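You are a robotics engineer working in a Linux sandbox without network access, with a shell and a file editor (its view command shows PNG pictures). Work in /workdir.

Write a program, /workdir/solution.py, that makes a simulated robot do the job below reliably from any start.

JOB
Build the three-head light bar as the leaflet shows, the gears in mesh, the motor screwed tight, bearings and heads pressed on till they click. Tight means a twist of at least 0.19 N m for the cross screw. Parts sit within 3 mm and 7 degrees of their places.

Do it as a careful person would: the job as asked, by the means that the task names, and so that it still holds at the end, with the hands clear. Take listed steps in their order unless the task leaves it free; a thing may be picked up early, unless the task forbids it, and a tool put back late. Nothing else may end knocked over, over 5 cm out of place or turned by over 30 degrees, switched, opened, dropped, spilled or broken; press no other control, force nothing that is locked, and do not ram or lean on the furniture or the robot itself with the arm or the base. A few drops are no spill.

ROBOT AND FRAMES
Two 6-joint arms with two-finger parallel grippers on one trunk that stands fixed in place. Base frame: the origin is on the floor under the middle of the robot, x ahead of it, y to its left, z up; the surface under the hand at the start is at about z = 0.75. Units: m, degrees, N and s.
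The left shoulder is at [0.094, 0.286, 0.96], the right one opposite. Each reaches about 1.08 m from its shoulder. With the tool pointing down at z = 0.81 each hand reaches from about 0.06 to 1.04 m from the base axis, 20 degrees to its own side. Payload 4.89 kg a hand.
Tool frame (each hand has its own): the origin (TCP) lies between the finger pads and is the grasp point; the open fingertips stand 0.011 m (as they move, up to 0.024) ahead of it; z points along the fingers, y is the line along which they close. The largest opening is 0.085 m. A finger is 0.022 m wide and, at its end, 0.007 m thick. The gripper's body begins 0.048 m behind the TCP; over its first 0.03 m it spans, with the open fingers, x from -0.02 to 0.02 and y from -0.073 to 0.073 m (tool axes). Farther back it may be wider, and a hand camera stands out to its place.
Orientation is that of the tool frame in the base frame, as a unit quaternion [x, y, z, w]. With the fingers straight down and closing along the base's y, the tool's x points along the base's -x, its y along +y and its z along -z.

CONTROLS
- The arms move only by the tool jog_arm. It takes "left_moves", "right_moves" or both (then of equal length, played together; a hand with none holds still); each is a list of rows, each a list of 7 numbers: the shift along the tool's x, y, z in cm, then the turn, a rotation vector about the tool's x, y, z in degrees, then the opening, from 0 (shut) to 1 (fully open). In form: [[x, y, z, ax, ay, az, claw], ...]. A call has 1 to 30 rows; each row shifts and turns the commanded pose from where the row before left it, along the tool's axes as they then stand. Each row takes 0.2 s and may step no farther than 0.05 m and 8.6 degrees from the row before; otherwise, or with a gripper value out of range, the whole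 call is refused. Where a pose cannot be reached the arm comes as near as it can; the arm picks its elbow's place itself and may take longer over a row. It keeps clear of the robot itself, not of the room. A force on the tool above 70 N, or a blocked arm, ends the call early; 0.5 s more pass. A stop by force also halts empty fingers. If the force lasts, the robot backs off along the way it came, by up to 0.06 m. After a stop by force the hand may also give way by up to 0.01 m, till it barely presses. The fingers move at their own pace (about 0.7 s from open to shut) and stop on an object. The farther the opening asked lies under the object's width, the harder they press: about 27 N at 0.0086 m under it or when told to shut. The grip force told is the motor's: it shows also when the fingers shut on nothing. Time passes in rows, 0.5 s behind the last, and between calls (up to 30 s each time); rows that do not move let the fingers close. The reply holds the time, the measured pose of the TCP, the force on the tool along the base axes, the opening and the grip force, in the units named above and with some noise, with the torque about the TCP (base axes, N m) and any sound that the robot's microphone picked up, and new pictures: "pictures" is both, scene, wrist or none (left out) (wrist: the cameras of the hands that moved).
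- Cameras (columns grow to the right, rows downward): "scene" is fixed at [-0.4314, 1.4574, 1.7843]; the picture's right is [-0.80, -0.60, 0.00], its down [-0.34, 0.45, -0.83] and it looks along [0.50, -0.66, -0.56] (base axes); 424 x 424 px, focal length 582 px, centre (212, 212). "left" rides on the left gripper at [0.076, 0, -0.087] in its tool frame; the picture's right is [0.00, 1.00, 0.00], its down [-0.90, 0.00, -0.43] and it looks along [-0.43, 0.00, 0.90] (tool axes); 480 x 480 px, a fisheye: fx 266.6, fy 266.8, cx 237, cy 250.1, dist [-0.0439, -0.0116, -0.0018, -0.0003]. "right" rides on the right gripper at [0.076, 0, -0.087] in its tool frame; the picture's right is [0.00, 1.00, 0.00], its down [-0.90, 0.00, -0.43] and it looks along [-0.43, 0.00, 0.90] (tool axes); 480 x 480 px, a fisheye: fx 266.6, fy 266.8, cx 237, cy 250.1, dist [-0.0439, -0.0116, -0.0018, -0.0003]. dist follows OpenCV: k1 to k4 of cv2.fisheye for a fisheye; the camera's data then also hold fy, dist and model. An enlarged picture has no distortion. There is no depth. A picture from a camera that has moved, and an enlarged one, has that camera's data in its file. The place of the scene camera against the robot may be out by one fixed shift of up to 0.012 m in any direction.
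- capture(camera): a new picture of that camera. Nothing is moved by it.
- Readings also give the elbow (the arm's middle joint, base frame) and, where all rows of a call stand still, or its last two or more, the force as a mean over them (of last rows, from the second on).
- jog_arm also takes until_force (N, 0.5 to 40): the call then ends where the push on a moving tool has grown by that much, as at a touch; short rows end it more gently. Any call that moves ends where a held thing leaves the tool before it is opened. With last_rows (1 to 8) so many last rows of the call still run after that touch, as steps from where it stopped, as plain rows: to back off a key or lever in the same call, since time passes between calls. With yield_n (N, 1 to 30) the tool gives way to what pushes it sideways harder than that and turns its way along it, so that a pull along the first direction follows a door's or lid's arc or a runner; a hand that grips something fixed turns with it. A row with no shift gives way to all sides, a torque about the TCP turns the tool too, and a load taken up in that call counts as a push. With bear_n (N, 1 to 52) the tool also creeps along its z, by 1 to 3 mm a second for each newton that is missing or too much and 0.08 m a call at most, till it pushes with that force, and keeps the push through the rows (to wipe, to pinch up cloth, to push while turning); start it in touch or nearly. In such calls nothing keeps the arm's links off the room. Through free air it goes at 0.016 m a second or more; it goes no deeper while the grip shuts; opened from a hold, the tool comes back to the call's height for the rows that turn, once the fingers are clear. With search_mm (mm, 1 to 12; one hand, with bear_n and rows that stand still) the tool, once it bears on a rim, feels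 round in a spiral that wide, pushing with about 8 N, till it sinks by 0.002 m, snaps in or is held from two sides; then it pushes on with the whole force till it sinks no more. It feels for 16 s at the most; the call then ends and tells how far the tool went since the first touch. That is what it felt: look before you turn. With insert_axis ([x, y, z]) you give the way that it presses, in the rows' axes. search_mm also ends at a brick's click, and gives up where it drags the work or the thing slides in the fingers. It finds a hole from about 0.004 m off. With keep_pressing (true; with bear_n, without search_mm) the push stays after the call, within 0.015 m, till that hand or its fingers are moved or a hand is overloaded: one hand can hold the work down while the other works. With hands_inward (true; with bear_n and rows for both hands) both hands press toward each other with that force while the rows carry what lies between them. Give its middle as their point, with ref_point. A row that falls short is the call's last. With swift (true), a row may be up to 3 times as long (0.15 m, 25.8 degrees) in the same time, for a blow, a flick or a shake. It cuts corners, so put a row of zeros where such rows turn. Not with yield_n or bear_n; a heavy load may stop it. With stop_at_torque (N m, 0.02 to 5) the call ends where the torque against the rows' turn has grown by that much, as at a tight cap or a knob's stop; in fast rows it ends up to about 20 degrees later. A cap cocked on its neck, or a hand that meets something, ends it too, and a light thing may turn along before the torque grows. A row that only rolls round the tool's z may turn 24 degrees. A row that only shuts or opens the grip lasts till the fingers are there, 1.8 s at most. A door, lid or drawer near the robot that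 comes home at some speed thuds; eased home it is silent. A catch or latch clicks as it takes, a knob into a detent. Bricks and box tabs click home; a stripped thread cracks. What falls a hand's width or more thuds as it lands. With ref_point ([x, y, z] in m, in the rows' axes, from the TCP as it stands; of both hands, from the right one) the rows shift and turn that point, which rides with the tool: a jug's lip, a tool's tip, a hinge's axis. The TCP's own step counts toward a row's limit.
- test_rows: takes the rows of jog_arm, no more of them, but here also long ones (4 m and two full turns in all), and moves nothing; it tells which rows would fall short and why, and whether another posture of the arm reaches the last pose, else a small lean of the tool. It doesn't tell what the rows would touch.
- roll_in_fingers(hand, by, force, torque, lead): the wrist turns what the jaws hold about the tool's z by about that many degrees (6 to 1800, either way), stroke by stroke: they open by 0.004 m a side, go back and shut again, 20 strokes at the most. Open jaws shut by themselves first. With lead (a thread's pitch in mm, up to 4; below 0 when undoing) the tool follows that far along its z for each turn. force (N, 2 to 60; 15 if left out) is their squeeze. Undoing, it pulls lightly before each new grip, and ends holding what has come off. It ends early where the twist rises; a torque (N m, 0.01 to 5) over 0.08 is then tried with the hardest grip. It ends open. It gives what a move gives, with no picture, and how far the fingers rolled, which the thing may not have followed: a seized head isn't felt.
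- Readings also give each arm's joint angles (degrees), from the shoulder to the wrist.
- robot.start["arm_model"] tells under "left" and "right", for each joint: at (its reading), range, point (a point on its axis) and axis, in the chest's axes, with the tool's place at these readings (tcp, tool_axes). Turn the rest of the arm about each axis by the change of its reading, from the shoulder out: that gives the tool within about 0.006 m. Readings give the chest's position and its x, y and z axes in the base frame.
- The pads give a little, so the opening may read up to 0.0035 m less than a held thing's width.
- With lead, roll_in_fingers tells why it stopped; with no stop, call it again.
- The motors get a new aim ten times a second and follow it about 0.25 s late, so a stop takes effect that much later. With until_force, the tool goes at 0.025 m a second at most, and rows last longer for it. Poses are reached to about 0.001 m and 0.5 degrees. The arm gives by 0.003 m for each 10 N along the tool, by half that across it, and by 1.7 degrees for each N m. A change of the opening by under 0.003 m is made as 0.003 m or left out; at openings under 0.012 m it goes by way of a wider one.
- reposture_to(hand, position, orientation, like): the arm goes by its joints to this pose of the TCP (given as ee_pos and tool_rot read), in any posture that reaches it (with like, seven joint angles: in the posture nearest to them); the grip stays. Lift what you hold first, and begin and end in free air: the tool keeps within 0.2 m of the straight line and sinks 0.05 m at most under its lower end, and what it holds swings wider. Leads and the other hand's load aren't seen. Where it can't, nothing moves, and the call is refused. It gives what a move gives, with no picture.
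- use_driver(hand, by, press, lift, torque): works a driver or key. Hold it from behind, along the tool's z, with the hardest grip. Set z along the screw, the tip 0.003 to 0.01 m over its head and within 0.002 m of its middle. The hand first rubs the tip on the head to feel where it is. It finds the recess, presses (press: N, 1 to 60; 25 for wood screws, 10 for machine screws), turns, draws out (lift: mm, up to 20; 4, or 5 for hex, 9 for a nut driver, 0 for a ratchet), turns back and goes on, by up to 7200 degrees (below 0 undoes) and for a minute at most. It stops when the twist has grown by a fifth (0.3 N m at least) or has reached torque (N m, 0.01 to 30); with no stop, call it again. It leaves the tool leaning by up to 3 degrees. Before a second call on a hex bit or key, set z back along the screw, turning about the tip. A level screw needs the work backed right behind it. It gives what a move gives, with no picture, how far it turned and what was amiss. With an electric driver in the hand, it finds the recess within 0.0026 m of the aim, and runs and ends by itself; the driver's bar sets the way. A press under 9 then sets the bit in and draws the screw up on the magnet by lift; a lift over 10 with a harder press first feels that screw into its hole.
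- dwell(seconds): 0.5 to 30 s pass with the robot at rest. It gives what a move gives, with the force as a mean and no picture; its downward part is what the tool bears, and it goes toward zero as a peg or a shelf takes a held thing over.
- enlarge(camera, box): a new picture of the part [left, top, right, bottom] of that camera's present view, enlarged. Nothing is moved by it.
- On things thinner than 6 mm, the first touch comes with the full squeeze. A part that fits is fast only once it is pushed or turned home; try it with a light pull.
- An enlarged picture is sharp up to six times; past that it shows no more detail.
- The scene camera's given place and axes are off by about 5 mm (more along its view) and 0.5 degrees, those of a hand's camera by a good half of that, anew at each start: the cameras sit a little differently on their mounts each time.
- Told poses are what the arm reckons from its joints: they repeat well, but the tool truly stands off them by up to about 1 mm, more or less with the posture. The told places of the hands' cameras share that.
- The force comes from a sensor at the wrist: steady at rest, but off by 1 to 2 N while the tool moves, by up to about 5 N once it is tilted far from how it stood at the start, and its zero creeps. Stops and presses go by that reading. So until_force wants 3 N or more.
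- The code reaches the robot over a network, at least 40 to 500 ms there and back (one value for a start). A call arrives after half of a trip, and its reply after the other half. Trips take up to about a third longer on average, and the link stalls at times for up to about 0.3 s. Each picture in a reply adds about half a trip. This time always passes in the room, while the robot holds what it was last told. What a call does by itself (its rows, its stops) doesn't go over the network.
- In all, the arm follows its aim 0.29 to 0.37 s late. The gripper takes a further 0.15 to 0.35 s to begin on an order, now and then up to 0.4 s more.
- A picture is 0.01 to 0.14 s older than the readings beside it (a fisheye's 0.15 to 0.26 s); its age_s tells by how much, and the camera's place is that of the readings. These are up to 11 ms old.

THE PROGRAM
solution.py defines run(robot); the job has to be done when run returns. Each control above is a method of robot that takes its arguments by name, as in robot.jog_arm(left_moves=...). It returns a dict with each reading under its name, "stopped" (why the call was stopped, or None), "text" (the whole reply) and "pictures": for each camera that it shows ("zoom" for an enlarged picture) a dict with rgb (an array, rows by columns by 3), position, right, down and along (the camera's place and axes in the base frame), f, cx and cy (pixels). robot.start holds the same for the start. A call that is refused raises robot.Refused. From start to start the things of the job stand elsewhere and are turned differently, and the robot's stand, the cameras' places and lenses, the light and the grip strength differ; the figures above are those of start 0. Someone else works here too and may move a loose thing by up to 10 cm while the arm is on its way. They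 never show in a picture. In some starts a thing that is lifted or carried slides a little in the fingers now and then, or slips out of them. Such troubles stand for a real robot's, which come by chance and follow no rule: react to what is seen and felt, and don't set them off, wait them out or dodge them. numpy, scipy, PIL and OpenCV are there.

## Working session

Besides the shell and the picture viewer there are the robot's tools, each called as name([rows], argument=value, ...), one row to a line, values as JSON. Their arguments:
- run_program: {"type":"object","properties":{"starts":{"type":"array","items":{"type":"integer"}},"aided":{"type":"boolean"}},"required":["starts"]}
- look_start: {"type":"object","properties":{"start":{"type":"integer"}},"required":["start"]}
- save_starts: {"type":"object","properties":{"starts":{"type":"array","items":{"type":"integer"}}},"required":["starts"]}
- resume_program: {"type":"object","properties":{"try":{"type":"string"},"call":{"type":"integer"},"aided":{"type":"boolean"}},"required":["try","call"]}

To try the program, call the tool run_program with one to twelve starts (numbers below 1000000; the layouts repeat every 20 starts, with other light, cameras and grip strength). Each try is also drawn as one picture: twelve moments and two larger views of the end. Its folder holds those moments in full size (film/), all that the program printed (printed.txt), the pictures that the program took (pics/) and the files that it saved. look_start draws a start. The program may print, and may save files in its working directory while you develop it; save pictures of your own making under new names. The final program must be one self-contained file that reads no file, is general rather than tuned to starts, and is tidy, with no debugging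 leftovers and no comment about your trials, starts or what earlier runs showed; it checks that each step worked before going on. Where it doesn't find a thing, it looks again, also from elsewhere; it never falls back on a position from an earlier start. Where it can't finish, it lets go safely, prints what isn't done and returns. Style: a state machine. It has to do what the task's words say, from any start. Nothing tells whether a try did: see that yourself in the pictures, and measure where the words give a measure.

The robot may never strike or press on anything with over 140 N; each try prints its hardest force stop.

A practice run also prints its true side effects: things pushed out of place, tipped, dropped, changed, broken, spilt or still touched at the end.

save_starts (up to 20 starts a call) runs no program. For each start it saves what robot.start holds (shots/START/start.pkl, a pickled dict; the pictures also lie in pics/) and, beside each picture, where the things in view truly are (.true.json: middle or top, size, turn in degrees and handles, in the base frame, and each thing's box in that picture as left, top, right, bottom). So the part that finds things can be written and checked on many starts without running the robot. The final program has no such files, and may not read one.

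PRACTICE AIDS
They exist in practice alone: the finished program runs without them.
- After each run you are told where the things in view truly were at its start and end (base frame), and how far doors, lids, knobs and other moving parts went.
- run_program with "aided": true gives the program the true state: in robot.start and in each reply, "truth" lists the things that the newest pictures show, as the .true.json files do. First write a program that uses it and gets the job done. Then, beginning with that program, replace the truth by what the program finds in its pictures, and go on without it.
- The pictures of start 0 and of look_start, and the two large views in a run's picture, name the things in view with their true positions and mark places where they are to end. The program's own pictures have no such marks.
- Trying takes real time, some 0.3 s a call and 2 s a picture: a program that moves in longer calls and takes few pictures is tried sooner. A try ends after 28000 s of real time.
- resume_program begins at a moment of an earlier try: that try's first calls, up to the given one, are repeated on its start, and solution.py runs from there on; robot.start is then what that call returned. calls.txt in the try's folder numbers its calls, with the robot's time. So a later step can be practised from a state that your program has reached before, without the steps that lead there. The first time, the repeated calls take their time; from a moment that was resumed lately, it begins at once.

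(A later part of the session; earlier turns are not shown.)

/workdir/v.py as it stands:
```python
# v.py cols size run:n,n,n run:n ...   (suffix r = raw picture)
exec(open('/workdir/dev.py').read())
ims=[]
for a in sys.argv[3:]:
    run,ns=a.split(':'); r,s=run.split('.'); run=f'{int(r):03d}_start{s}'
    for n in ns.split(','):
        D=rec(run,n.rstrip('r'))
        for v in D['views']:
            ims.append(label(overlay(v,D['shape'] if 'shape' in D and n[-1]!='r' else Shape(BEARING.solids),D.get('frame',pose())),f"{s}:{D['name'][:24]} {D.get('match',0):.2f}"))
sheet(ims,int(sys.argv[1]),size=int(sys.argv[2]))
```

```bash
cd /workdir && ls runs/018_start19 | head -20; grep -n -A200 "FETCH screw 1 tight" runs/018_start19/log.txt | cut -c1-260 | head -130
```

```text
001_bearing1_survey_survey.pkl
002_bearing1_calibrate_cal.pkl
003_bearing1_calibrate_cal.pkl
004_bearing1_calibrate_survey.pkl
005_bearing1_fetch_fit.pkl
006_bearing1_align_fit.pkl
007_bearing1_align_fit.pkl
008_bearing1_align_fit.pkl
009_bearing1_check_fit.pkl
010_bearing2_fetch_fit.pkl
011_bearing2_survey_survey.pkl
012_bearing2_fetch_fit.pkl
013_bearing2_survey_survey.pkl
014_bearing2_fetch_fit.pkl
015_bearing2_align_fit.pkl
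016_bearing2_align_fit.pkl
017_bearing2_align_fit.pkl
018_bearing2_check_fit.pkl
019_bearing3_fetch_fit.pkl
020_bearing3_align_fit.pkl
210:[407 t883] FETCH screw 1 tight cpu75 right final room6.0 yaw-62 tilt0
211-[412 t899]     fit 076 DRIVER m0.43 d [0.17 0.02 0.  ] r [ 0.24 -0.07 -4.39] at [ 708.9 -226.1  750. ] inhand [  -0.4    1.7 -250.3]
212-[412 t899]     fit 077 DRIVER m0.73 d [ 0.15 -0.01  0.09] r [  0.25   0.03 -11.23] at [ 708.9 -226.1  750.1] inhand [  -0.4    1.7 -250.2]
213-[412 t899]     fit 078 DRIVER m0.70 d [0.16 0.05 0.06] r [ 0.21 -0.24  5.85] at [ 709.  -226.1  750.1] inhand [  -0.4    1.8 -250.2]
214-[417 t914]     {'until_force': 6} [ 705.2 -226.8  917.6] F [0.4, -0.5, 0.4] w 0.0388
215-[419 t919] DRIVE screw 1 tight cpu75
216-[421 t923]     fit 079 DRIVER m0.88 d [ 0.09  0.33 -0.08] r [ 0.39 -0.39  0.73] at [   1.9    1.5 -167.6] inhand [   1.9    1.5 -167.6]
217-[421 t923]     fit 080 DRIVER m0.72 d [-0.03  0.37  0.01] r [ 0.38 -0.44  1.18] at [   1.9    1.5 -167.5] inhand [   1.9    1.5 -167.5]
218-[421 t923]     fit 081 DRIVER m0.71 d [ 0.01  0.34 -0.02] r [ 0.37 -0.42  0.32] at [   1.9    1.4 -167.5] inhand [   1.9    1.4 -167.5]
219-[421 t923]     fit 082 DRIVER m0.86 d [-0.02  0.33  0.13] r [ 0.4  -0.14  0.3 ] at [   1.5    1.5 -167.9] inhand [   1.5    1.5 -167.9]
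220-[421 t923]     fit 083 DRIVER m0.71 d [-0.05  0.37  0.15] r [ 0.39 -0.15  0.92] at [   1.5    1.5 -167.9] inhand [   1.5    1.5 -167.9]
221-[421 t923]     fit 084 DRIVER m0.69 d [-0.    0.33  0.11] r [ 0.38 -0.13  0.24] at [   1.5    1.4 -167.9] inhand [   1.5    1.4 -167.9]
222-[422 t923]     fit 085 work m0.99 d [-0.13 -0.43  0.27] r [-0.   -0.    0.03] at [554.1  16.2 749.9] inhand [ 131.1   35.9 -261.3]
223-[426 t932]     {'until_force': 4} [512.8 143.8 983.8] F [0.3, -0.7, 0.0] w 0.0272 stopped in row 7 (right hand): TOUCH
224-[430 t996]     {'by': 2200, 'torque': 0.2} [513.1 142.2 979. ] F [0.4, -0.2, -0.6] w 0.0268 T [0.0, 0.07, 0.0] ypr [-92.7   0.9  -0.8] turned: 393.0 stopped: the bit has found no recess
225-[430 t996] >> drive: the screw does not go in: the bit has found no recess
226-[430 t996] RECOVER screw 1 tight cpu76
227-[431 t998] DRIVE screw 1 tight cpu76
228-[433 t1000]     fit 086 DRIVER m0.28 d [0.26 0.06 0.51] r [ 0.06 -2.45  0.25] at [   9.3    1.8 -166.9] inhand [   9.3    1.8 -166.9]
229-[433 t1000]     fit 087 DRIVER m0.38 d [ 0.23 -0.18  0.48] r [-0.3  -2.42 -0.43] at [   9.2    0.4 -166.9] inhand [   9.2    0.4 -166.9]
230-[433 t1000]     fit 088 DRIVER m0.37 d [ 0.15 -0.01  0.44] r [ 0.08 -2.47 -0.78] at [   9.3    1.6 -166.9] inhand [   9.3    1.6 -166.9]
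231-[433 t1000]     fit 089 DRIVER m0.52 d [ 0.23 -0.07  0.55] r [-0.04 -0.63  0.52] at [   4.4    1.3 -163. ] inhand [   4.4    1.3 -163. ]
232-[433 t1000]     fit 090 DRIVER m0.47 d [ 0.1  -0.05  0.38] r [-0.07 -0.75  0.03] at [   4.6    1.2 -163.2] inhand [   4.6    1.2 -163.2]
233-[433 t1000]     fit 091 DRIVER m0.48 d [ 0.01 -0.1   0.35] r [-0.04 -0.8  -1.2 ] at [   4.7    1.2 -163.2] inhand [   4.7    1.2 -163.2]
234-[434 t1000]     fit 092 work m0.99 d [0.17 0.14 0.11] r [ 0.    0.   -0.02] at [554.2  16.  750. ] inhand [ 131.5   40.5 -259.1]
235-[438 t1009]     {'until_force': 4} [513.3 144.6 977.6] F [0.8, -0.5, 0.6] w 0.0268 stopped in row 8 (right hand): TOUCH
236-[440 t1074]     {'by': 2200, 'torque': 0.2} [513.2 148.2 978.1] F [0.29, -0.54, 3.14] w 0.0268 T [0.02, 0.08, 0.0] ypr [39.8  1.   0.5] turned: 0.0 stopped: the bit has found no recess
237-[440 t1074] >> drive: the screw does not go in: the bit has found no recess
238-[440 t1074] RECOVER screw 1 tight cpu76
239-[441 t1076] DRIVE screw 1 tight cpu76
240-[443 t1082]     fit 093 DRIVER m0.38 d [ 0.16 -0.06  0.38] r [-0.08 -0.45  0.37] at [   5.8    1.  -162.6] inhand [   5.8    1.  -162.6]
241-[443 t1082]     fit 094 DRIVER m0.49 d [ 0.05 -0.14  0.27] r [-0.26 -0.52 -0.64] at [   5.9    0.3 -162.7] inhand [   5.9    0.3 -162.7]
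242-[443 t1082]     fit 095 DRIVER m0.39 d [-0.03 -0.08  0.18] r [-0.04 -0.6  -1.01] at [   6.1    1.  -162.8] inhand [   6.1    1.  -162.8]
243-[443 t1082]     fit 096 DRIVER m0.56 d [ 0.11 -0.05  0.2 ] r [-0.2   0.49 -0.  ] at [   2.5    0.6 -158.9] inhand [   2.5    0.6 -158.9]
244-[443 t1082]     fit 097 DRIVER m0.62 d [-0.02 -0.03  0.07] r [-0.2   0.34 -0.43] at [   2.8    0.6 -159. ] inhand [   2.8    0.6 -159. ]
245-[443 t1082]     fit 098 DRIVER m0.61 d [-0.07 -0.1   0.02] r [-0.15  0.3  -0.95] at [   2.9    0.7 -159. ] inhand [   2.9    0.7 -159. ]
246-[444 t1082]     fit 099 work m0.99 d [-0.5  -0.17  0.05] r [ 0.    0.   -0.02] at [554.   16.5 750.1] inhand [ 134.1   41.4 -253. ]
247-[447 t1089]     {'until_force': 4} [511.7 143.7 973.2] F [0.2, -0.9, -0.9] w 0.0268 stopped in row 8 (right hand): TOUCH
248-[450 t1146]     {'by': 2200, 'torque': 0.2} [512.7 142.4 976.8] F [0.3, -0.5, -1.1] w 0.0268 T [0.05, 0.06, 0.0] ypr [-102.6    0.8   -0.7] turned: 120.0
249-[450 t1146] >> drive: the screw does not go in: the bit slips
250-[450 t1146] RECOVER screw 1 tight cpu76
251-[451 t1148] DRIVE screw 1 tight cpu76
252-[453 t1151]     fit 100 DRIVER m0.62 d [0.01 0.01 0.19] r [ 0.11  0.09 -0.15] at [   2.6    0.9 -158.8] inhand [   2.6    0.9 -158.8]
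253-[453 t1151]     fit 101 DRIVER m0.59 d [-0.07 -0.03  0.07] r [ 0.14 -0.03 -0.57] at [   2.8    1.  -158.9] inhand [   2.8    1.  -158.9]
254-[453 t1151]     fit 102 DRIVER m0.58 d [0.1  0.07 0.35] r [0.05 0.22 0.45] at [   2.3    0.8 -158.6] inhand [   2.3    0.8 -158.6]
255-[453 t1151]     fit 103 DRIVER m0.66 d [0.03 0.01 0.12] r [ 0.12 -0.04 -0.16] at [   2.7    0.9 -158.5] inhand [   2.7    0.9 -158.5]
256-[453 t1151]     fit 104 DRIVER m0.64 d [-0.05 -0.03  0.03] r [ 0.15 -0.14 -0.59] at [   2.9    1.  -158.6] inhand [   2.9    1.  -158.6]
257-[453 t1151]     fit 105 DRIVER m0.59 d [0.12 0.08 0.31] r [0.05 0.11 0.36] at [   2.4    0.8 -158.4] inhand [   2.4    0.8 -158.4]
258-[454 t1151]     fit 106 work m0.98 d [-0.14 -0.16 -0.11] r [ 0.    0.   -0.05] at [553.7  16.6 750. ] inhand [ 137.9   -6.7 -249.6]
259-[458 t1159]     {'until_force': 4} [512.  143.8 972.3] F [1.0, -0.5, 0.3] w 0.0268 stopped in row 8 (right hand): TOUCH
260-[461 t1220]     {'by': 2200, 'torque': 0.2} [512.9 142.8 972.9] F [0.6, -0.2, -1.3] w 0.0268 T [0.0, 0.1, 0.01] ypr [-84.3   0.8  -0.7] turned: 786.0
261-[462 t1238]     {'by': 2200, 'torque': 0.2} [512.5 143.1 966.2] F [0.7, 0.0, -1.0] w 0.0288 T [-0.02, 0.11, 0.0] ypr [18.4  0.9  0.3] turned: 253.0 stopped: the twist has grown
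262-[462 t1238] TIGHTEN screw 1 tight cpu77
263-[463 t1240]     {'ref_point': 1, 'bear_n': 10} [512.7 143.3 966.1] F [-0.49, -0.9, 11.04] w 0.0288 T [-0.14, 0.18, 0.04] ypr [17.4  0.9  0.3]
264-[464 t1241]     {'ref_point': 1, 'bear_n': 10} [512.8 143.4 966.1] F [-0.1, -0.81, 9.88] w 0.0288 T [-0.14, 0.23, 0.03] ypr [16.4  1.   0.1]
265-[465 t1243]     {'ref_point': 1, 'bear_n': 10} [512.9 143.5 966.1] F [-0.01, -0.94, 9.43] w 0.0288 T [-0.15, 0.21, 0.04] ypr [15.4  1.   0.1]
266-[466 t1244]     {'ref_point': 1, 'bear_n': 10} [513.2 144.  966.3] F [-0.04, -0.74, 9.49] w 0.0288 T [-0.12, 0.2, 0.04] ypr [14.4  1.   0.1]
267-[467 t1246]     {'ref_point': 1, 'bear_n': 10} [513.3 144.1 966.3] F [0.09, -0.86, 9.55] w 0.0288 T [-0.15, 0.21, 0.03] ypr [13.4  1.1  0.1]
268-[468 t1247]     {'ref_point': 1, 'bear_n': 10} [513.4 144.1 966.3] F [0.16, -1.09, 9.92] w 0.0288 T [-0.09, 0.23, 0.06] ypr [12.5  1.2  0. ]
269-[469 t1249]     {'ref_point': 1, 'bear_n': 10} [513.4 144.2 966.3] F [-0.04, -1.15, 10.09] w 0.0284 T [-0.03, 0.21, 0.11] ypr [11.6  1.  -0. ]
270-[470 t1250]     {'ref_point': 1, 'bear_n': 10} [513.3 144.2 966.3] F [-0.25, -1.4, 10.34] w 0.0284 T [-0.09, 0.18, 0.63] ypr [11.2  1.  -0.1]
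271-[471 t1252]     {'ref_point': 1, 'bear_n': 5} [513.3 144.2 966.3] F [0.14, -0.78, 4.69] w 0.0284 T [-0.03, 0.13, 0.06] ypr [11.7  1.2 -0.1]
272-[472 t1253]     {'ref_point': 1, 'bear_n': 5} [513.3 144.3 966.3] F [0.11, -0.53, 4.27] w 0.0284 T [0.0, 0.1, 0.0] ypr [13.2  1.2  0. ]
273-[473 t1255]     {'ref_point': 1, 'bear_n': 5} [513.4 144.3 966.3] F [0.33, -0.43, 3.97] w 0.0284 T [-0.04, 0.12, 0.02] ypr [15.3  1.   0. ]
274-[474 t1258]     {'until_force': 4} [513.4 144.1 985.2] F [0.7, 0.0, -1.1] w 0.0284
275-[475 t1258]     fit 107 DRIVER m0.56 d [ 0.1  -0.18  0.34] r [-0.07 -0.71  0.11] at [   4.6    0.6 -158.4] inhand [   4.6    0.6 -158.4]
276-[475 t1258]     fit 108 DRIVER m0.55 d [ 0.08 -0.02  0.38] r [-0.14 -0.71  0.13] at [   4.6    0.5 -158.4] inhand [   4.6    0.5 -158.4]
277-[475 t1258]     fit 109 DRIVER m0.53 d [ 0.15 -0.11  0.44] r [-0.11 -0.63  0.13] at [   4.5    0.5 -158.3] inhand [   4.5    0.5 -158.3]
278-[475 t1258]     fit 110 DRIVER m0.56 d [ 0.03 -0.09  0.05] r [-0.05  0.1  -0.37] at [   2.6    0.7 -156.8] inhand [   2.6    0.7 -156.8]
279-[475 t1258]     fit 111 DRIVER m0.57 d [-0.04 -0.06 -0.06] r [-0.06  0.01 -0.56] at [   2.8    0.7 -156.9] inhand [   2.8    0.7 -156.9]
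280-[475 t1258]     fit 112 DRIVER m0.56 d [ 0.14 -0.06  0.19] r [-0.08  0.26  0.59] at [   2.2    0.7 -156.7] inhand [   2.2    0.7 -156.7]
281-[475 t1258] >> done: screw 1 tight
282-[475 t1258] CHOOSE screw 2 tight cpu77
283-[475 t1258] DRIVE screw 2 tight cpu77
284-[477 t1263]     fit 113 DRIVER m0.55 d [-0.06 -0.05  0.17] r [0.24 0.33 1.48] at [   3.6    1.3 -158.3] inhand [   3.6    1.3 -158.3]
285-[477 t1263]     fit 114 DRIVER m0.56 d [-0.03  0.1   0.23] r [0.18 0.39 0.3 ] at [   3.5    1.2 -158.2] inhand [   3.5    1.2 -158.2]
286-[477 t1263]     fit 115 DRIVER m0.55 d [0.05 0.03 0.34] r [0.2  0.5  1.26] at [   3.3    1.2 -158.1] inhand [   3.3    1.2 -158.1]
287-[477 t1263]     fit 116 DRIVER m0.62 d [-0.05 -0.04  0.02] r [0.24 0.24 1.66] at [   3.4    1.3 -157.3] inhand [   3.4    1.3 -157.3]
288-[477 t1263]     fit 117 DRIVER m0.62 d [-0.01  0.13  0.05] r [0.15 0.28 1.16] at [   3.3    1.2 -157.2] inhand [   3.3    1.2 -157.2]
289-[477 t1263]     fit 118 DRIVER m0.49 d [0.07 0.04 0.16] r [0.21 0.4  1.22] at [   3.1    1.3 -157.1] inhand [   3.1    1.3 -157.1]
290-[478 t1263]     fit 119 work m0.85 d [ 0.35  0.26 -0.08] r [-0. -0.  0.] at [554.1  16.3 749.9] inhand [ 116.6  -76.1 -248.1]
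291-[482 t1272]     {'until_force': 4} [586.9 146.7 975.4] F [0.3, -0.2, 0.3] w 0.0284 stopped in row 7 (right hand): TOUCH
292-[484 t1328]     {'by': 2200, 'torque': 0.2} [593.8 149.1 970.3] F [1.0, 0.1, -0.5] w 0.0284 T [0.0, 0.08, 0.0] ypr [-101.5    1.3   -0.7] turned: 230.0
293-[484 t1328] >> drive: the screw does not go in: the bit slips
294-[484 t1328] RECOVER screw 2 tight cpu77
295-[485 t1330] DRIVE screw 2 tight cpu77
296-[487 t1333]     fit 120 DRIVER m0.59 d [-0.04 -0.1  -0.01] r [-0.21 -0.19 -0.65] at [   4.     0.5 -158.2] inhand [   4.     0.5 -158.2]
297-[487 t1333]     fit 121 DRIVER m0.54 d [ 0.17 -0.11  0.24] r [-0.23  0.05  0.44] at [   3.6    0.5 -158. ] inhand [   3.6    0.5 -158. ]
298-[487 t1333]     fit 122 DRIVER m0.55 d [ 0.07 -0.18  0.16] r [-0.17 -0.03 -0.98] at [   3.7    0.5 -158. ] inhand [   3.7    0.5 -158. ]
299-[487 t1333]     fit 123 DRIVER m0.66 d [-0.03 -0.1  -0.25] r [-0.21 -0.17 -0.22] at [   3.4    0.5 -156.9] inhand [   3.4    0.5 -156.9]
300-[487 t1333]     fit 124 DRIVER m0.61 d [ 0.14 -0.14  0.08] r [-0.22  0.09  0.41] at [   2.9    0.4 -156.6] inhand [   2.9    0.4 -156.6]
301-[487 t1333]     fit 125 DRIVER m0.60 d [ 0.03 -0.19  0.02] r [-0.21 -0.   -0.23] at [   3.     0.4 -156.6] inhand [   3.     0.4 -156.6]
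302-[488 t1333]     fit 126 work m0.99 d [ 0.22 -0.01 -0.08] r [-0.   -0.    0.02] at [554.   16.1 749.8] inhand [ 139.2   14.1 -249.3]
303-[492 t1341]     {'until_force': 4} [587.  146.5 974.7] F [0.3, 0.0, 0.4] w 0.028 stopped in row 7 (right hand): TOUCH
304-[494 t1376]     {'by': 2200, 'torque': 0.2} [595.2 146.3 954.5] F [0.6, -0.2, -1.8] w 0.028 T [0.03, 0.02, 0.02] ypr [46.4 -0.9  0.9] turned: 338.0 stopped: the work gives way under the push
305-[494 t1376] >> drive: the screw does not go in: the work gives way under the push
306-[494 t1376] RECOVER screw 2 tight cpu78
307-[495 t1378] DRIVE screw 2 tight cpu78
308-[497 t1385]     fit 127 DRIVER m0.59 d [ 0.01 -0.02  0.14] r [-0.11 -0.36 -0.28] at [   5.     0.1 -158. ] inhand [   5.     0.1 -158. ]
309-[497 t1385]     fit 128 DRIVER m0.52 d [ 0.13 -0.09  0.31] r [-0.08 -0.19  0.21] at [   4.7    0.2 -157.9] inhand [   4.7    0.2 -157.9]
310-[497 t1385]     fit 129 DRIVER m0.58 d [ 0.07 -0.1   0.25] r [-0.06 -0.26 -0.37] at [   4.8    0.2 -157.9] inhand [   4.8    0.2 -157.9]
311-[497 t1385]     fit 130 DRIVER m0.63 d [ 0.01 -0.03 -0.08] r [-0.16 -0.16  0.08] at [   3.9    0.  -156.3] inhand [   3.9    0.  -156.3]
312-[497 t1385]     fit 131 DRIVER m0.58 d [ 0.08 -0.1   0.07] r [-0.11 -0.04  0.14] at [   3.7    0.1 -156.2] inhand [   3.7    0.1 -156.2]
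313-[497 t1385]     fit 132 DRIVER m0.68 d [ 0.04 -0.09 -0.06] r [-0.08 -0.14 -0.45] at [   3.9    0.1 -156.3] inhand [   3.9    0.1 -156.3]
314-[498 t1385]     fit 133 work m0.99 d [-0.1  -0.1  -0.25] r [ 0.  0. -0.] at [554.   16.3 749.6] inhand [ 139.7   11.1 -249. ]
315-[502 t1393]     {'until_force': 4} [586.1 147.7 975.2] F [0.3, 0.0, 0.6] w 0.0276 stopped in row 7 (right hand): TOUCH
316-[506 t1446]     {'by': 2200, 'torque': 0.2} [589.7 150.8 964.7] F [0.7, 0.4, -0.9] w 0.0272 T [-0.09, 0.14, -0.01] ypr [47.3 -1.1  0.6] turned: 79.0 stopped: the bit has slid off the head
317-[506 t1446] >> drive: the screw does not go in: the bit has slid off the head
318-[506 t1446] RECOVER screw 2 tight cpu78
319-[507 t1448] DRIVE screw 2 tight cpu78
320-[509 t1454]     fit 134 DRIVER m0.64 d [0.09 0.08 0.27] r [ 0.11 -1.13  0.62] at [   8.2    0.6 -157.6] inhand [   8.2    0.6 -157.6]
321-[509 t1454]     fit 135 DRIVER m0.55 d [0.14 0.08 0.38] r [ 0.12 -1.05  0.65] at [   8.1    0.6 -157.5] inhand [   8.1    0.6 -157.5]
322-[509 t1454]     fit 136 DRIVER m0.61 d [0.05 0.08 0.2 ] r [ 0.09 -1.2   1.1 ] at [   8.4    0.6 -157.7] inhand [   8.4    0.6 -157.7]
323-[509 t1454]     fit 137 DRIVER m0.65 d [0.01 0.05 0.05] r [ 0.12 -0.37  0.38] at [   6.5    0.5 -156.8] inhand [   6.5    0.5 -156.8]
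324-[509 t1454]     fit 138 DRIVER m0.58 d [0.05 0.17 0.05] r [ 0.06 -0.36  0.14] at [   6.5    0.5 -156.8] inhand [   6.5    0.5 -156.8]
325-[509 t1454]     fit 139 DRIVER m0.65 d [-0.04  0.09 -0.04] r [ 0.06 -0.46  1.49] at [   6.7    0.5 -156.9] inhand [   6.7    0.5 -156.9]
326-[509 t1454] STOW screw 2 tight cpu78
327-[511 t1460]     fit 140 DRIVER m0.64 d [ 0.   -0.01  0.18] r [ 0.   -0.31 -0.1 ] at [   9.1    0.6 -157.4] inhand [   9.1    0.6 -157.4]
328-[511 t1460]     fit 141 DRIVER m0.57 d [ 0.09 -0.01  0.3 ] r [-0.01 -0.2   0.33] at [   8.9    0.6 -157.3] inhand [   8.9    0.6 -157.3]
329-[511 t1460]     fit 142 DRIVER m0.57 d [-0.04 -0.03  0.14] r [-0.03 -0.36  0.91] at [   9.2    0.6 -157.4] inhand [   9.2    0.6 -157.4]
330-[511 t1460]     fit 143 DRIVER m0.68 d [-0.    0.   -0.17] r [ 0.04 -0.23 -0.17] at [   8.3    0.7 -155.8] inhand [   8.3    0.7 -155.8]
331-[511 t1460]     fit 144 DRIVER m0.63 d [ 0.08  0.01 -0.06] r [ 0.01 -0.11  0.21] at [   8.     0.6 -155.7] inhand [   8.     0.6 -155.7]
332-[511 t1460]     fit 145 DRIVER m0.67 d [-0.05 -0.   -0.22] r [-0.01 -0.29  0.7 ] at [   8.4    0.6 -155.9] inhand [   8.4    0.6 -155.9]
333-[512 t1460]     fit 146 STAND m0.98 d [ 0.2   0.04 -0.05] r [-0.01 -0.    0.13] at [ 708.3 -225.9  749.9] inhand [  14.3    2.1 -248.6]
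334-[516 t1468]     {'until_force': 5} [ 708.8 -225.8  960.9] F [0.9, 0.0, 0.4] w 0.0268 stopped in row 8 (right hand): TOUCH
335-[516 t1468] >> stow: the driver does not go into its stand
336-[516 t1468] RECOVER screw 2 tight cpu79
337-[517 t1470] DRIVE screw 2 tight cpu79
338-[519 t1476]     fit 147 DRIVER m0.61 d [-0.04  0.03 -0.01] r [0.01 0.43 0.55] at [   7.9    0.7 -157.5] inhand [   7.9    0.7 -157.5]
339-[519 t1476]     fit 148 DRIVER m0.54 d [-0.03  0.04  0.04] r [0.   0.47 0.31] at [   7.8    0.7 -157.4] inhand [   7.8    0.7 -157.4]
```

```bash
cd /workdir && python3 v.py 3 600 18.19:79,89,97,132,143,146
```

```text
(no output)
```

View /workdir/tmp/a.png

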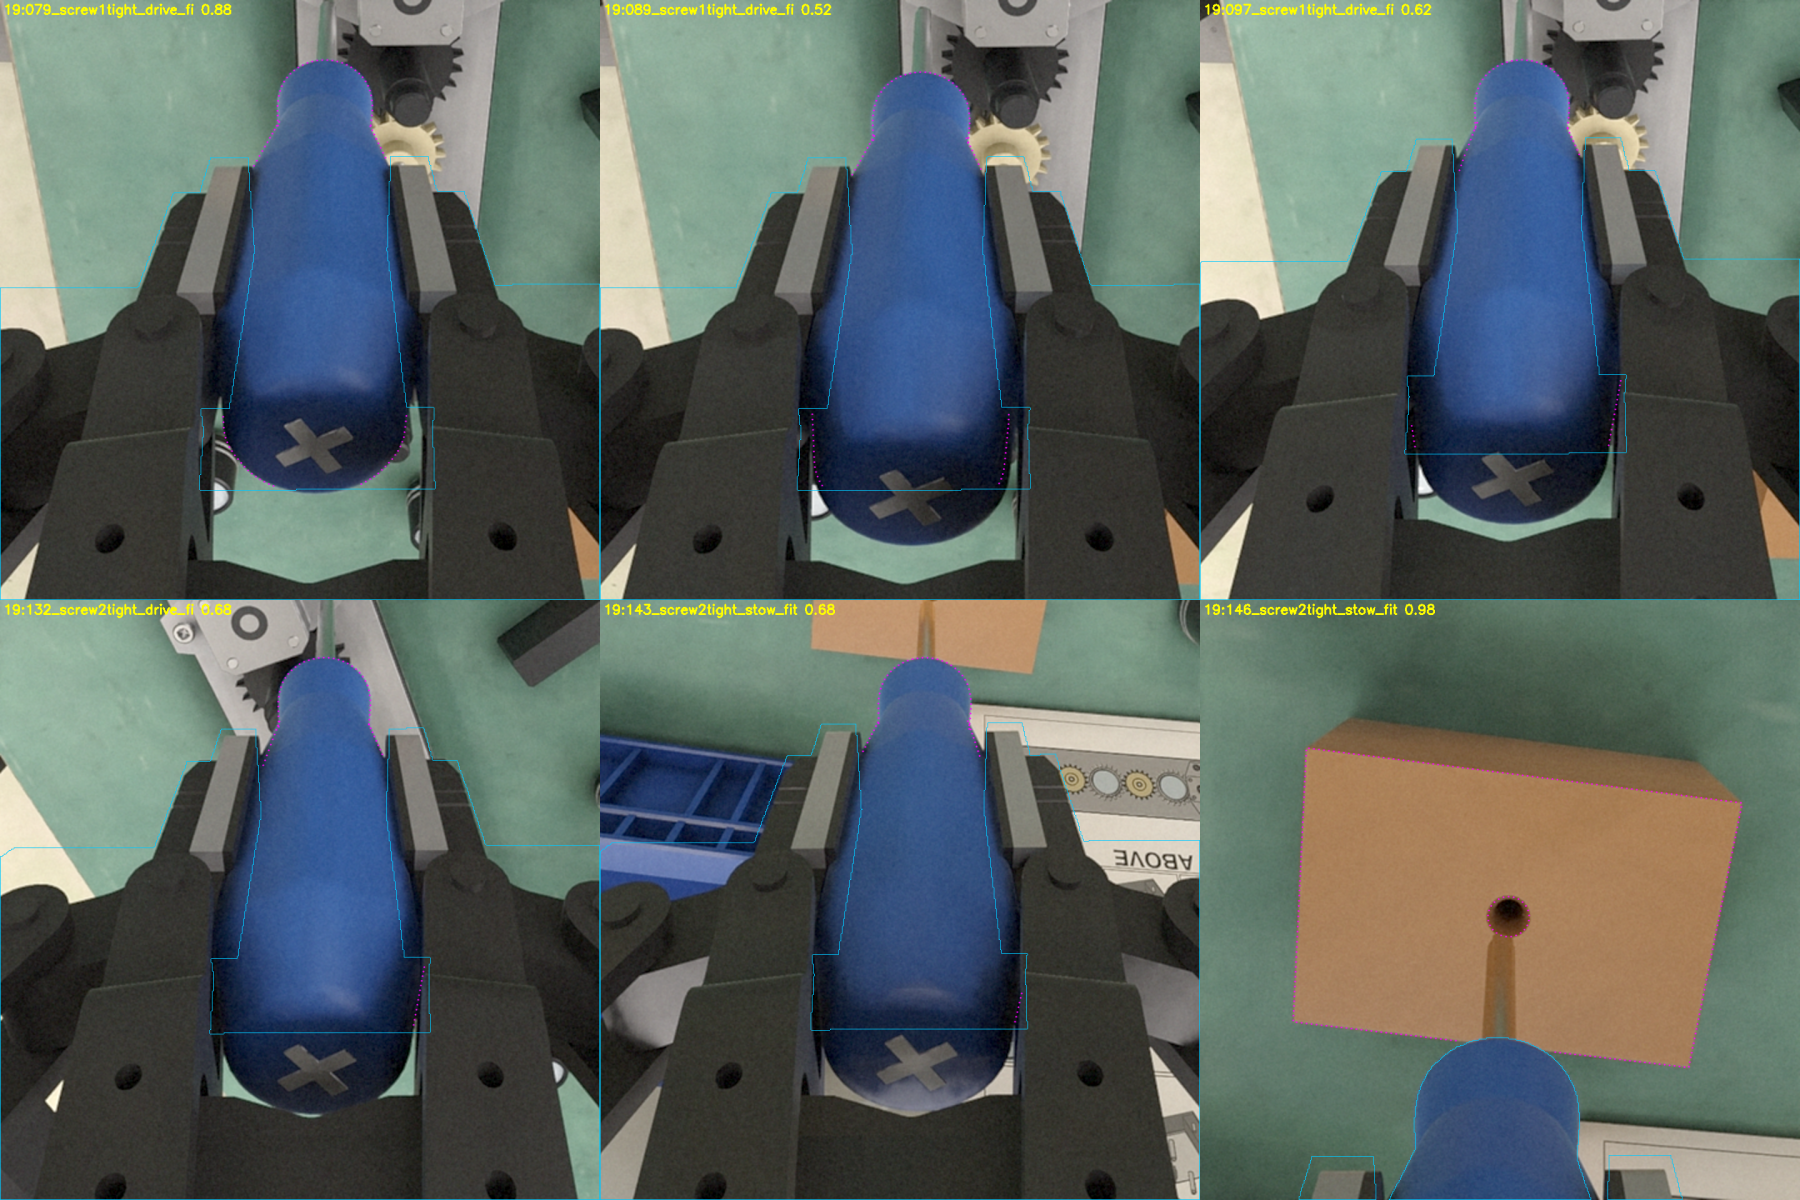

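```bash
cd /workdir && for s in 14 15 17 20 21; do echo == $s; grep -E "'by'|>> (drive|stow|tighten)|until_force': 4\}.*w 0.02[678].*TOUCH" runs/018_start$s/log.txt | cut -c1-230 | sed 's/stopped in row//; s/{.by.: 2200, .torque.: 0.2}/UD/'; done; grep -n "STOW" -A7 runs/018_start20/log.txt | head -12 | cut -c1-200
```

```text
== 14
[384 t738]     {'until_force': 4} [507.4 329.4 983.5] F [-0.6, 0.4, -0.1] w 0.0271  7 (left hand): TOUCH
[386 t806]     UD [507.2 331.5 988.6] F [-0.7, 0.5, -1.3] w 0.0268 T [-0.09, -0.08, -0.01] ypr [-137.9   -1.     0.2] turned: 582.0
[387 t854]     UD [505.3 330.9 985.4] F [-0.8, 0.4, -1.5] w 0.0268 T [-0.08, -0.09, 0.0] ypr [-122.2   -1.2    0.4] turned: 967.0
[388 t913]     UD [507.5 330.3 983.7] F [-0.4, 0.7, -0.4] w 0.0271 T [-0.13, -0.07, 0.1] ypr [-134.3   -1.1    0.2] turned: 584.0 stopped: the twist has grown
[404 t937]     {'until_force': 4} [581.5 330.2 990.7] F [-1.2, -0.2, -0.7] w 0.0271  7 (left hand): TOUCH
[408 t1010]     UD [580.6 331.4 993.1] F [-0.8, 0.5, 0.0] w 0.0271 T [-0.03, -0.03, -0.03] ypr [ 6.1 -0.9 -0.7] turned: 392.0 stopped: the bit has found no recess
[408 t1010] >> drive: the screw does not go in: the bit has found no recess
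[415 t1022]     {'until_force': 4} [581.5 328.3 992.9] F [-1.0, -0.2, -0.9] w 0.0271  7 (left hand): TOUCH
[417 t1076]     UD [580.8 332.9 995.7] F [-0.7, -0.4, -1.9] w 0.0271 T [0.03, -0.09, -0.03] ypr [-129.2   -1.6    0.6] turned: 663.0
[418 t1122]     UD [579.6 331.8 992.4] F [-1.8, -0.4, -2.3] w 0.0271 T [0.04, -0.25, -0.01] ypr [-113.3   -1.5    0.6] turned: 817.0
[419 t1132]     UD [581.7 332.2 986.8] F [-1.1, -0.2, 0.3] w 0.0271 T [-0.02, -0.08, 0.02] ypr [-79.4  -1.6  -0.1] turned: 139.0 stopped: the twist has grown
== 15
[655 t1425]     {'until_force': 4} [357.6 187.  984.8] F [-0.1, 0.1, 1.0] w 0.0267  6 (left hand): TOUCH
[657 t1487]     UD [356.5 183.9 986.7] F [0.1, 0.8, -1.0] w 0.0267 T [-0.1, 0.03, -0.01] ypr [-152.3    1.6   -1.6] turned: 633.0
[658 t1538]     UD [356.1 184.7 984.5] F [0.0, 0.6, -1.5] w 0.0267 T [-0.08, 0.03, 0.01] ypr [-142.4    1.6   -1.3] turned: 904.0
[659 t1599]     UD [355.1 183.1 983.7] F [-0.2, 1.1, -1.5] w 0.0267 T [-0.16, -0.02, 0.0] ypr [-159.6    1.3   -1.6] turned: 894.0
[660 t1610]     UD [357.6 183.3 977.5] F [0.3, 0.6, -1.0] w 0.0293 T [-0.11, 0.0, 0.0] ypr [-106.3    2.1   -0.7] turned: 117.0 stopped: the twist has grown
[686 t1709]     UD [430.9 186.5 986.8] F [-0.3, 0.6, -1.8] w 0.0287 T [-0.08, -0.02, 0.01] ypr [-151.2    0.6   -0.9] turned: 661.0
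[687 t1763]     UD [430.8 186.  984.7] F [-0.4, 0.2, -2.0] w 0.0273 T [-0.01, -0.04, -0.01] ypr [-158.1    0.3   -1.1] turned: 974.0
[688 t1814]     UD [431.9 185.7 977.4] F [-0.3, 0.4, -0.5] w 0.0267 T [-0.09, -0.03, 0.01] ypr [-8.1  0.4  0.9] turned: 773.0 stopped: the twist has grown
== 17
[355 t722]     {'until_force': 4} [406.7 345.  986.4] F [0.4, 0.3, 1.3] w 0.0269  7 (left hand): TOUCH
[359 t791]     UD [407.2 345.6 988.6] F [-0.1, -0.3, -1.0] w 0.0269 T [0.01, -0.01, 0.0] ypr [-119.8   -0.6   -0.2] turned: 481.0
[360 t842]     UD [406.1 346.4 986. ] F [0.1, 0.2, -1.0] w 0.0269 T [0.0, 0.0, -0.01] ypr [-99.8  -0.7  -0.2] turned: 906.0
[361 t885]     UD [407.5 345.2 979.1] F [0.4, 0.7, 1.0] w 0.0269 T [-0.1, 0.07, -0.02] ypr [ 4.4 -0.2 -0. ] turned: 613.0 stopped: the twist has grown
[383 t920]     {'until_force': 4} [480.1 339.3 982.9] F [-0.1, -0.4, 1.7] w 0.0269  7 (left hand): TOUCH
[387 t988]     UD [479.6 340.4 986.1] F [0.0, 0.1, -0.6] w 0.0269 T [-0.02, -0.02, -0.05] ypr [-123.5   -1.     0.2] turned: 652.0
[388 t1043]     UD [479.6 340.3 983.7] F [-0.1, 0.1, -1.0] w 0.0269 T [-0.01, -0.04, -0.03] ypr [-103.9   -1.     0.1] turned: 906.0
[389 t1075]     UD [480.6 339.9 976.7] F [0.2, 0.1, -1.0] w 0.0269 T [0.03, -0.05, 0.08] ypr [-93.2  -0.8  -0.1] turned: 544.0 stopped: the twist has grown
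== 20
[323 t583]     {'until_force': 4} [524.1 383.7 985.8] F [-0.6, -1.0, 1.5] w 0.0272  7 (left hand): TOUCH
[326 t651]     UD [521.7 384.  987.6] F [-0.6, -0.6, -0.3] w 0.0268 T [0.12, -0.07, -0.03] ypr [-114.8   -0.1    0.4] turned: 928.0
[327 t704]     UD [523.  383.3 985.1] F [-0.8, 0.0, -0.7] w 0.0268 T [0.02, -0.09, -0.03] ypr [-94.9  -0.1   0.2] turned: 913.0
[328 t730]     UD [523.1 382.9 978.5] F [-0.1, -0.4, 1.3] w 0.0268 T [0.04, 0.06, -0.02] ypr [71.  -0.9 -0.2] turned: 370.0 stopped: the twist has grown
[348 t759]     {'until_force': 4} [599.2 384.2 985.3] F [-0.1, -0.4, 1.4] w 0.0268  7 (left hand): TOUCH
[352 t827]     UD [598.7 383.7 987. ] F [-0.6, -0.5, -0.6] w 0.0268 T [0.08, -0.07, -0.01] ypr [-115.1   -0.2   -0.7] turned: 838.0
[353 t881]     UD [598.8 383.3 984.7] F [-0.9, -0.5, -0.3] w 0.0268 T [0.08, -0.12, -0.04] ypr [-95.7   0.1  -0.2] turned: 912.0
[354 t909]     UD [598.3 383.8 977.8] F [-0.8, 0.2, 0.4] w 0.0272 T [0.09, -0.11, 0.0] ypr [-22.1  -0.3   0.4] turned: 461.0 stopped: the twist has grown
[367 t928] >> stow: the driver does not sit in the fingers as it should
[370 t932] >> stow: the driver does not sit in the fingers as it should
[373 t937] >> stow: the driver does not sit in the fingers as it should
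[376 t941] >> stow: the driver does not sit in the fingers as it should
[379 t946] >> stow: the driver does not sit in the fingers as it should
[382 t950] >> stow: the driver does not sit in the fingers as it should
[385 t955] >> stow: the driver does not sit in the fingers as it should
[388 t959] >> stow: the driver does not sit in the fingers as it should
== 21
[90 t199]     {'until_force': 4} [385.6 361.6 780.2] F [1.0, -1.5, 1.6] w 0.026  13 (left hand): TOUCH
[367 t700]     {'until_force': 4} [409.2 228.6 983.1] F [-0.6, 0.1, 1.2] w 0.0268  7 (left hand): TOUCH
[371 t768]     UD [402.2 243.8 979.4] F [0.2, 0.4, -0.4] w 0.0268 T [-0.03, 0.04, -0.01] ypr [-144.1   -2.8    1.6] turned: 683.0
[372 t805]     UD [407.4 247.  967.5] F [-0.1, 0.7, -1.9] w 0.0268 T [-0.08, 0.04, -0.02] ypr [79.4 -1.   0.1] turned: 485.0 stopped: the bit has slid off the head
[372 t805] >> drive: the screw does not go in: the bit has slid off the head
[380 t820]     {'until_force': 4} [407.8 228.2 982.8] F [-0.2, -0.2, 0.8] w 0.0268  7 (left hand): TOUCH
[382 t869]     UD [406.9 233.6 985.3] F [-0.9, 0.7, -1.1] w 0.0268 T [-0.08, -0.12, 0.0] ypr [-137.7   -3.     1.2] turned: 716.0
[383 t924]     UD [407.7 233.9 982.7] F [0.1, 0.5, -1.2] w 0.0268 T [-0.06, 0.03, 0.0] ypr [-118.3   -3.8    0.4] turned: 913.0
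[384 t955]     UD [408.2 232.8 975.2] F [-0.4, -0.5, -0.8] w 0.0293 T [-0.03, 0.07, 0.0] ypr [-83.6  -4.   -0.2] turned: 506.0 stopped: the twist has grown
[408 t1052]     UD [481.2 235.6 984.1] F [-0.4, 0.5, -1.2] w 0.0288 T [-0.07, -0.05, 0.0] ypr [-140.4   -4.4    1.8] turned: 503.0
[409 t1106]     UD [480.8 236.2 981.5] F [-0.4, 0.3, -1.7] w 0.0268 T [-0.03, -0.05, -0.02] ypr [-120.6   -5.4    1.4] turned: 1002.0
[410 t1136]     UD [482.2 235.3 975.1] F [-1.3, 0.6, 0.6] w 0.0268 T [-0.01, -0.07, -0.02] ypr [-81.6  -5.9  -0.4] turned: 507.0 stopped: the twist has grown
257:[365 t923] STOW driver back in its stand cpu50
258-[367 t928]     fit 099 DRIVER m0.38 d [-0.14  0.03 -0.08] r [-0.   -0.01 -0.31] at [  -1.1    0.4 -169.1] inhand [  -1.1    0.4 -169.1]
259-[367 t928]     fit 100 DRIVER m0.33 d [-0.12  0.11 -0.03] r [-0.05  0.03  1.05] at [  -1.1    0.3 -169. ] inhand [  -1.1    0.3 -169. ]
260-[367 t928]     fit 101 DRIVER m0.33 d [-0.07 -0.05  0.  ] r [ 0.04  0.08 -0.48] at [  -1.2    0.4 -169. ] inhand [  -1.2    0.4 -169. ]
261-[367 t928]     fit 102 DRIVER m0.39 d [-0.02  0.03  0.3 ] r [-0.   -0.16  0.1 ] at [  -0.3    0.4 -170.4] inhand [  -0.3    0.4 -170.4]
262-[367 t928]     fit 103 DRIVER m0.33 d [-0.08  0.1   0.2 ] r [-0.04 -0.24  1.76] at [  -0.1    0.3 -170.5] inhand [  -0.1    0.3 -170.5]
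263-[367 t928]     fit 104 DRIVER m0.33 d [-0.05 -0.09  0.24] r [ 0.03 -0.2  -1.  ] at [  -0.2    0.4 -170.5] inhand [  -0.2    0.4 -170.5]
264-[367 t928] >> stow: the driver does not sit in the fingers as it should
--
266:[368 t930] STOW driver back in its stand cpu50
267-[370 t932]     fit 105 DRIVER m0.38 d [-0.15 -0.12 -0.1 ] r [-0.14  0.01  0.19] at [  -1.1   -0.2 -169.1] inhand [  -1.1   -0.2 -169.1]
268-[370 t932]     fit 106 DRIVER m0.32 d [-0.11  0.03 -0.06] r [-0.23  0.05  0.99] at [  -1.2   -0.3 -169. ] inhand [  -1.2   -0.3 -169. ]
```

```bash
cd /workdir && cat tmp/x1.py; ls runs | tail -30
```

```text
def _exp(self):
    arm, step = self.arm, self.step
    _CTX['job']=self
    def over_head(gap): return placing_pose(self.bench, arm, step, SCREW.height + 6.3*MM + gap - DRIVER_TIP)
    def tipz(): return (carry(arm.frame@arm.held,DRIVER_TIP*UP)-carry(self.site,SCREW.height*UP))*1000
    self.travel(over_head(0.025)); look_at_load(arm); look_at_support(arm, self.bench.work, step.place[:3, 3], 0.075)
    tip=carry(arm.held,DRIVER_TIP*UP); y0=arm.bearing_to(self.site)
    def at(yaw,h): return pose(carry(self.site,(SCREW.height+h)*UP),y0+yaw)@pose(-tip)
    self.travel(at(135,.02)); arm.settle(at(135,9*MM))
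    arm.feel(at(135,0),4); _log('tip',tipz())
    def spin(by,rate,pre=0,post=0,**o):
        n=int(np.ceil(abs(by)/rate)); a=arm.aim
        s=arm.jog([a@pose(tip,by*k/n)@pose(-tip) for k in [0]*pre+list(range(1,n+1))+[n]*post],tip,**o); _log('tip',tipz()); return s
    for k in range(6): spin(-15,5,bear_n=8)
    spin(-180,15,bear_n=10)
    for k in range(12):
        h=tipz()[2]*MM; y=wrap(yaw_of(arm.frame)-y0)
        arm.jog([at(y,h+6*MM)]*3+[at(y+273*j/12,h+6*MM) for j in range(1,13)]+[at(y+273,h+6*MM)]*2+[at(y+273,h+3*MM),at(y+273,h+0*MM)],tip); _log('back',tipz())
        if spin(-273,23 if k<5 else 5,pre=2,bear_n=10,stop_at_torque=0.08): break
    for k in range(12):
        spin(-2,1,post=2,bear_n=10)
        if abs(arm.torque[2])>0.3: break
    spin(0.01,1,post=4,bear_n=10)
    for k in range(8):
        spin(1.5,1,post=2,bear_n=5)
        if abs(arm.torque[2])<0.02: break
    arm.feel(shifted(arm.frame,0.02*UP),4); look_at_load(arm)
    self.steps.pop(0); step=self.step
    self.travel(over_head(0.025)); look_at_load(arm); look_at_support(arm, self.bench.work, step.place[:3, 3], 0.075)
    arm.settle(over_head(5*MM))
    for k in range(4):
        r=arm.read(self.robot.use_driver(hand=arm.side,by=3600,press=10,lift=4,torque=0.24)); _log('tip',tipz())
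        if r['stopped']: break
    arm.anchor(); arm.feel(shifted(arm.frame,0.02*UP),4); look_at_load(arm)
    return None
Job.drive=_exp
006_start2
006_start3
006_start4
006_start5
006_start6
006_start7
006_start8
006_start9
007_start0
008_start0
009_start0
010_start0
011_start0
012_start0
013_start0
014_start0
015_start10
016_start10
016_start11
016_start12
016_start13
017_start12
018_start14
018_start15
018_start16
018_start17
018_start18
018_start19
018_start20
018_start21
```

```bash
cd /workdir && cut -c1-215 runs/017_start12/log.txt | sed "s/'ref_point': 1, //; s/stopped in row//" | grep -v "fit " | head -75
```

```text
[327 t0] CHOOSE screw 1 run down cpu1
[327 t0] FETCH screw 1 run down cpu1 left final room6.0 yaw19 tilt0
[333 t642]     {'until_force': 6} [760.4  -8.4 917.2] F [0.2, -0.6, 0.7] w 0.0393
[343 t665]     {'until_force': 4} [564.5 320.8 983.6] F [-0.1, -0.9, 1.2] w 0.0273  5 (left hand): TOUCH
[343 t665] tip [ 0.05 -0.02  3.7 ]
[344 t666]     {'bear_n': 8} [564.5 321.  983.7] F [-0.5, -1.3, 7.6] w 0.0273 T [-0.09, 0.04, 0.02] ypr [109.   0.   0.]
[344 t666] tip [0.24 0.09 3.8 ]
[345 t668]     {'bear_n': 8} [564.5 321.2 983.2] F [-0.1, -1.6, 6.5] w 0.0273 T [-0.04, 0.08, 0.0] ypr [93.9  0.2  0.1]
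[345 t668] tip [ 0.41 -0.3   3.29]
[346 t669]     {'bear_n': 8} [564.7 321.3 982.5] F [-0.5, -1.6, 7.3] w 0.0273 T [-0.02, 0.01, 0.01] ypr [79.1  0.2  0.1]
[346 t669] tip [0.7  0.08 2.59]
[347 t670]     {'bear_n': 8} [562.7 321.3 982.6] F [1.0, -1.0, 5.0] w 0.0273 T [0.02, -0.07, 0.02] ypr [64.1 -0.  -0.4]
[347 t670] tip [ 0.64 -0.09  2.7 ]
[348 t672]     {'bear_n': 8} [562.9 321.3 982.6] F [1.1, -1.0, 6.8] w 0.0273 T [0.03, -0.1, 0.02] ypr [49.1 -0.1 -0.3]
[348 t672] tip [ 0.97 -0.12  2.7 ]
[349 t673]     {'bear_n': 8} [563.  321.3 982.5] F [0.8, -1.3, 6.6] w 0.0273 T [-0.01, -0.05, 0.02] ypr [33.9 -0.1 -0.1]
[349 t673] tip [ 0.89 -0.3   2.6 ]
[350 t676]     {'bear_n': 10} [565.8 323.  981.7] F [-0.9, -2.2, 7.9] w 0.0273 T [-0.12, 0.12, 0.03] ypr [-145.9   -0.4    0. ]
[350 t676] tip [ 0.09 -0.78  1.81]
[351 t681]     {'ref_point': 1} [564.5 321.  981.9] F [0.3, -1.8, 2.7] w 0.0273 T [-0.08, -0.05, 0.01] ypr [126.8  -0.1  -0.1]
[351 t681] back [-0.01  0.14  2.  ]
[352 t685]     {'bear_n': 10, 'stop_at_torque': 0.08} [563.7 322.7 981.3] F [-0.4, -1.5, 9.6] w 0.0273 T [-0.26, -0.04, 0.01] ypr [-146.     0.3    0.5]
[352 t685] tip [ 0.35 -1.03  1.4 ]
[353 t690]     {'ref_point': 1} [564.9 321.7 984. ] F [-1.1, -0.9, 8.4] w 0.0273 T [0.11, 0.08, 0.01] ypr [126.8  -0.6  -0.2]
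[353 t690] back [-0.33  2.3   4.12]
[354 t694]     {'bear_n': 10, 'stop_at_torque': 0.08} [565.2 322.8 980.3] F [-0.1, -2.2, 8.7] w 0.0273 T [-0.23, -0.07, 0.03] ypr [-146.3   -0.     0.1]
[354 t694] tip [ 0.41 -0.69  0.4 ]
[355 t698]     {'ref_point': 1} [565.2 321.4 983.3] F [-1.1, -0.4, 9.2] w 0.0273 T [-0.01, 0.11, 0.03] ypr [126.7  -0.9   0.1]
[355 t698] back [-1.04  2.14  3.44]
[356 t702]     {'bear_n': 10, 'stop_at_torque': 0.08} [565.4 323.4 979.9] F [0.6, -2.5, 6.8] w 0.0273 T [-0.2, -0.13, 0.03] ypr [-145.8   -0.1    0.2]
[356 t702] tip [ 0.72 -0.41  0.  ]
[357 t707]     {'ref_point': 1} [563.8 320.9 982.7] F [-1.1, -0.7, 9.6] w 0.0273 T [0.08, 0.14, 0.01] ypr [127.   -0.9  -0.2]
[357 t707] back [-1.88  2.07  2.84]
[358 t710]     {'bear_n': 10, 'stop_at_torque': 0.08} [565.3 323.3 979.3] F [1.3, -2.3, 7.0] w 0.0268 T [-0.3, -0.28, 0.03] ypr [-145.9    0.2    0.2]
[358 t710] tip [ 1.14 -0.   -0.61]
[359 t715]     {'ref_point': 1} [564.6 320.1 982.4] F [-0.7, -1.4, 8.6] w 0.0268 T [0.14, 0.16, 0.01] ypr [126.8  -1.2   0.2]
[359 t715] back [-2.52  1.28  2.56]
[360 t719]     {'bear_n': 10, 'stop_at_torque': 0.08} [565.  322.5 978.7] F [2.6, -1.5, 8.6] w 0.0268 T [-0.14, -0.48, 0.02] ypr [-146.1    0.5   -0.1]
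[360 t719] tip [ 1.18  0.32 -1.21]
[361 t724]     {'ref_point': 1} [564.7 320.7 981.3] F [-0.8, -1.2, 7.9] w 0.0268 T [0.03, 0.14, 0.02] ypr [126.9  -1.    0.6]
[361 t724] back [-3.    0.71  1.46]
[361 t724] >> drive: the rows must be a list of 1 to 30 entries
[361 t724] RECOVER screw 1 run down cpu2
[372 t750]     {'until_force': 4} [564.7 319.3 979.4] F [-0.5, -0.7, 0.3] w 0.0268
[372 t750] tip [-0.16  0.05 -0.28]
[373 t751]     {'bear_n': 8} [565.1 319.1 978.7] F [-1.4, -0.8, 9.7] w 0.0268 T [0.1, 0.22, 0.05] ypr [109.1  -0.1  -0.1]
[373 t751] tip [ 0.31  0.2  -0.98]
[374 t753]     {'bear_n': 8} [564.6 318.6 978.7] F [-0.9, -0.3, 6.4] w 0.0268 T [0.1, 0.08, 0.02] ypr [93.7 -0.2  0.1]
[374 t753] tip [ 0.23  0.26 -0.97]
[375 t754]     {'bear_n': 8} [562.1 319.2 978.6] F [0.1, -1.2, 6.0] w 0.0268 T [0.14, 0.05, 0.01] ypr [79.1 -0.1 -0.6]
[375 t754] tip [ 0.64 -0.07 -1.07]
[376 t755]     {'bear_n': 8} [561.8 319.5 978.5] F [-0.2, -1.0, 6.2] w 0.0268 T [0.05, -0.09, 0.03] ypr [63.8 -0.2 -0.4]
[376 t755] tip [ 0.5   0.07 -1.17]
[377 t757]     {'bear_n': 8} [561.9 319.7 978.5] F [-0.9, -1.0, 8.0] w 0.0268 T [0.01, 0.06, 0.03] ypr [48.7 -0.2 -0.1]
[377 t757] tip [ 0.73  0.07 -1.17]
[378 t758]     {'bear_n': 8} [561.7 320.7 978.6] F [-0.7, -1.2, 6.9] w 0.0268 T [-0.01, 0.0, 0.04] ypr [33.8 -0.2 -0.2]
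[378 t758] tip [ 1.19  0.03 -1.07]
[379 t761]     {'bear_n': 10} [566.5 322.7 978. ] F [-1.3, -1.2, 8.8] w 0.0268 T [0.0, 0.19, 0.03] ypr [-146.1    0.1   -0.1]
[379 t761] tip [-0.05 -0.93 -1.69]
[380 t766]     {'ref_point': 1} [565.7 320.3 978. ] F [-1.0, -1.8, 3.4] w 0.0268 T [0.09, -0.04, 0.05] ypr [126.8   0.    0. ]
[380 t766] back [-0.18  0.69 -1.68]
[381 t770]     {'bear_n': 10, 'stop_at_torque': 0.08} [566.5 324.4 977.1] F [-1.8, -1.7, 9.8] w 0.0268 T [-0.16, 0.17, 0.03] ypr [-145.9   -0.4    0.2]
[381 t770] tip [-0.9  -0.86 -2.55]
[382 t774]     {'ref_point': 1} [565.2 319.6 977.2] F [-0.8, -1.5, 3.0] w 0.0268 T [-0.08, 0.04, 0.03] ypr [126.8  -0.   -0.3]
[382 t774] back [-0.1   0.42 -2.48]
[383 t778]     {'bear_n': 10, 'stop_at_torque': 0.08} [566.2 324.3 976.2] F [-2.3, -2.4, 10.0] w 0.0268 T [-0.26, 0.29, 0.02] ypr [-146.3   -0.2    0.2]
[383 t778] tip [-0.69 -0.44 -3.47]
[384 t783]     {'ref_point': 1} [565.8 319.2 977.5] F [-1.5, -1.3, 4.3] w 0.0268 T [-0.02, 0.15, 0.02] ypr [126.6  -0.4  -0.2]
[384 t783] back [-0.21  0.75 -2.16]
[385 t785]     {'bear_n': 10, 'stop_at_torque': 0.08} [563.7 318.6 976.1] F [-0.3, -0.1, 2.8] w 0.0273 T [0.16, 0.02, -0.29] ypr [90.8 -0.6 -0.1]  5 (left hand): the torque grew by the 
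[385 t785] tip [-0.03  1.19 -3.54]
[386 t786]     {'bear_n': 10} [563.9 317.8 976.1] F [-1.21, -0.11, 8.98] w 0.0268 T [0.15, 0.2, 0.03] ypr [92.1 -0.8 -0.2]
[386 t786] tip [ 0.29  1.08 -3.52]
[387 t788]     {'bear_n': 10} [564.1 317.9 976.1] F [-1.85, -0.25, 9.84] w 0.0268 T [0.2, 0.09, 0.04] ypr [90.4 -0.7 -0.1]
[387 t788] tip [ 0.4   0.94 -3.53]
```

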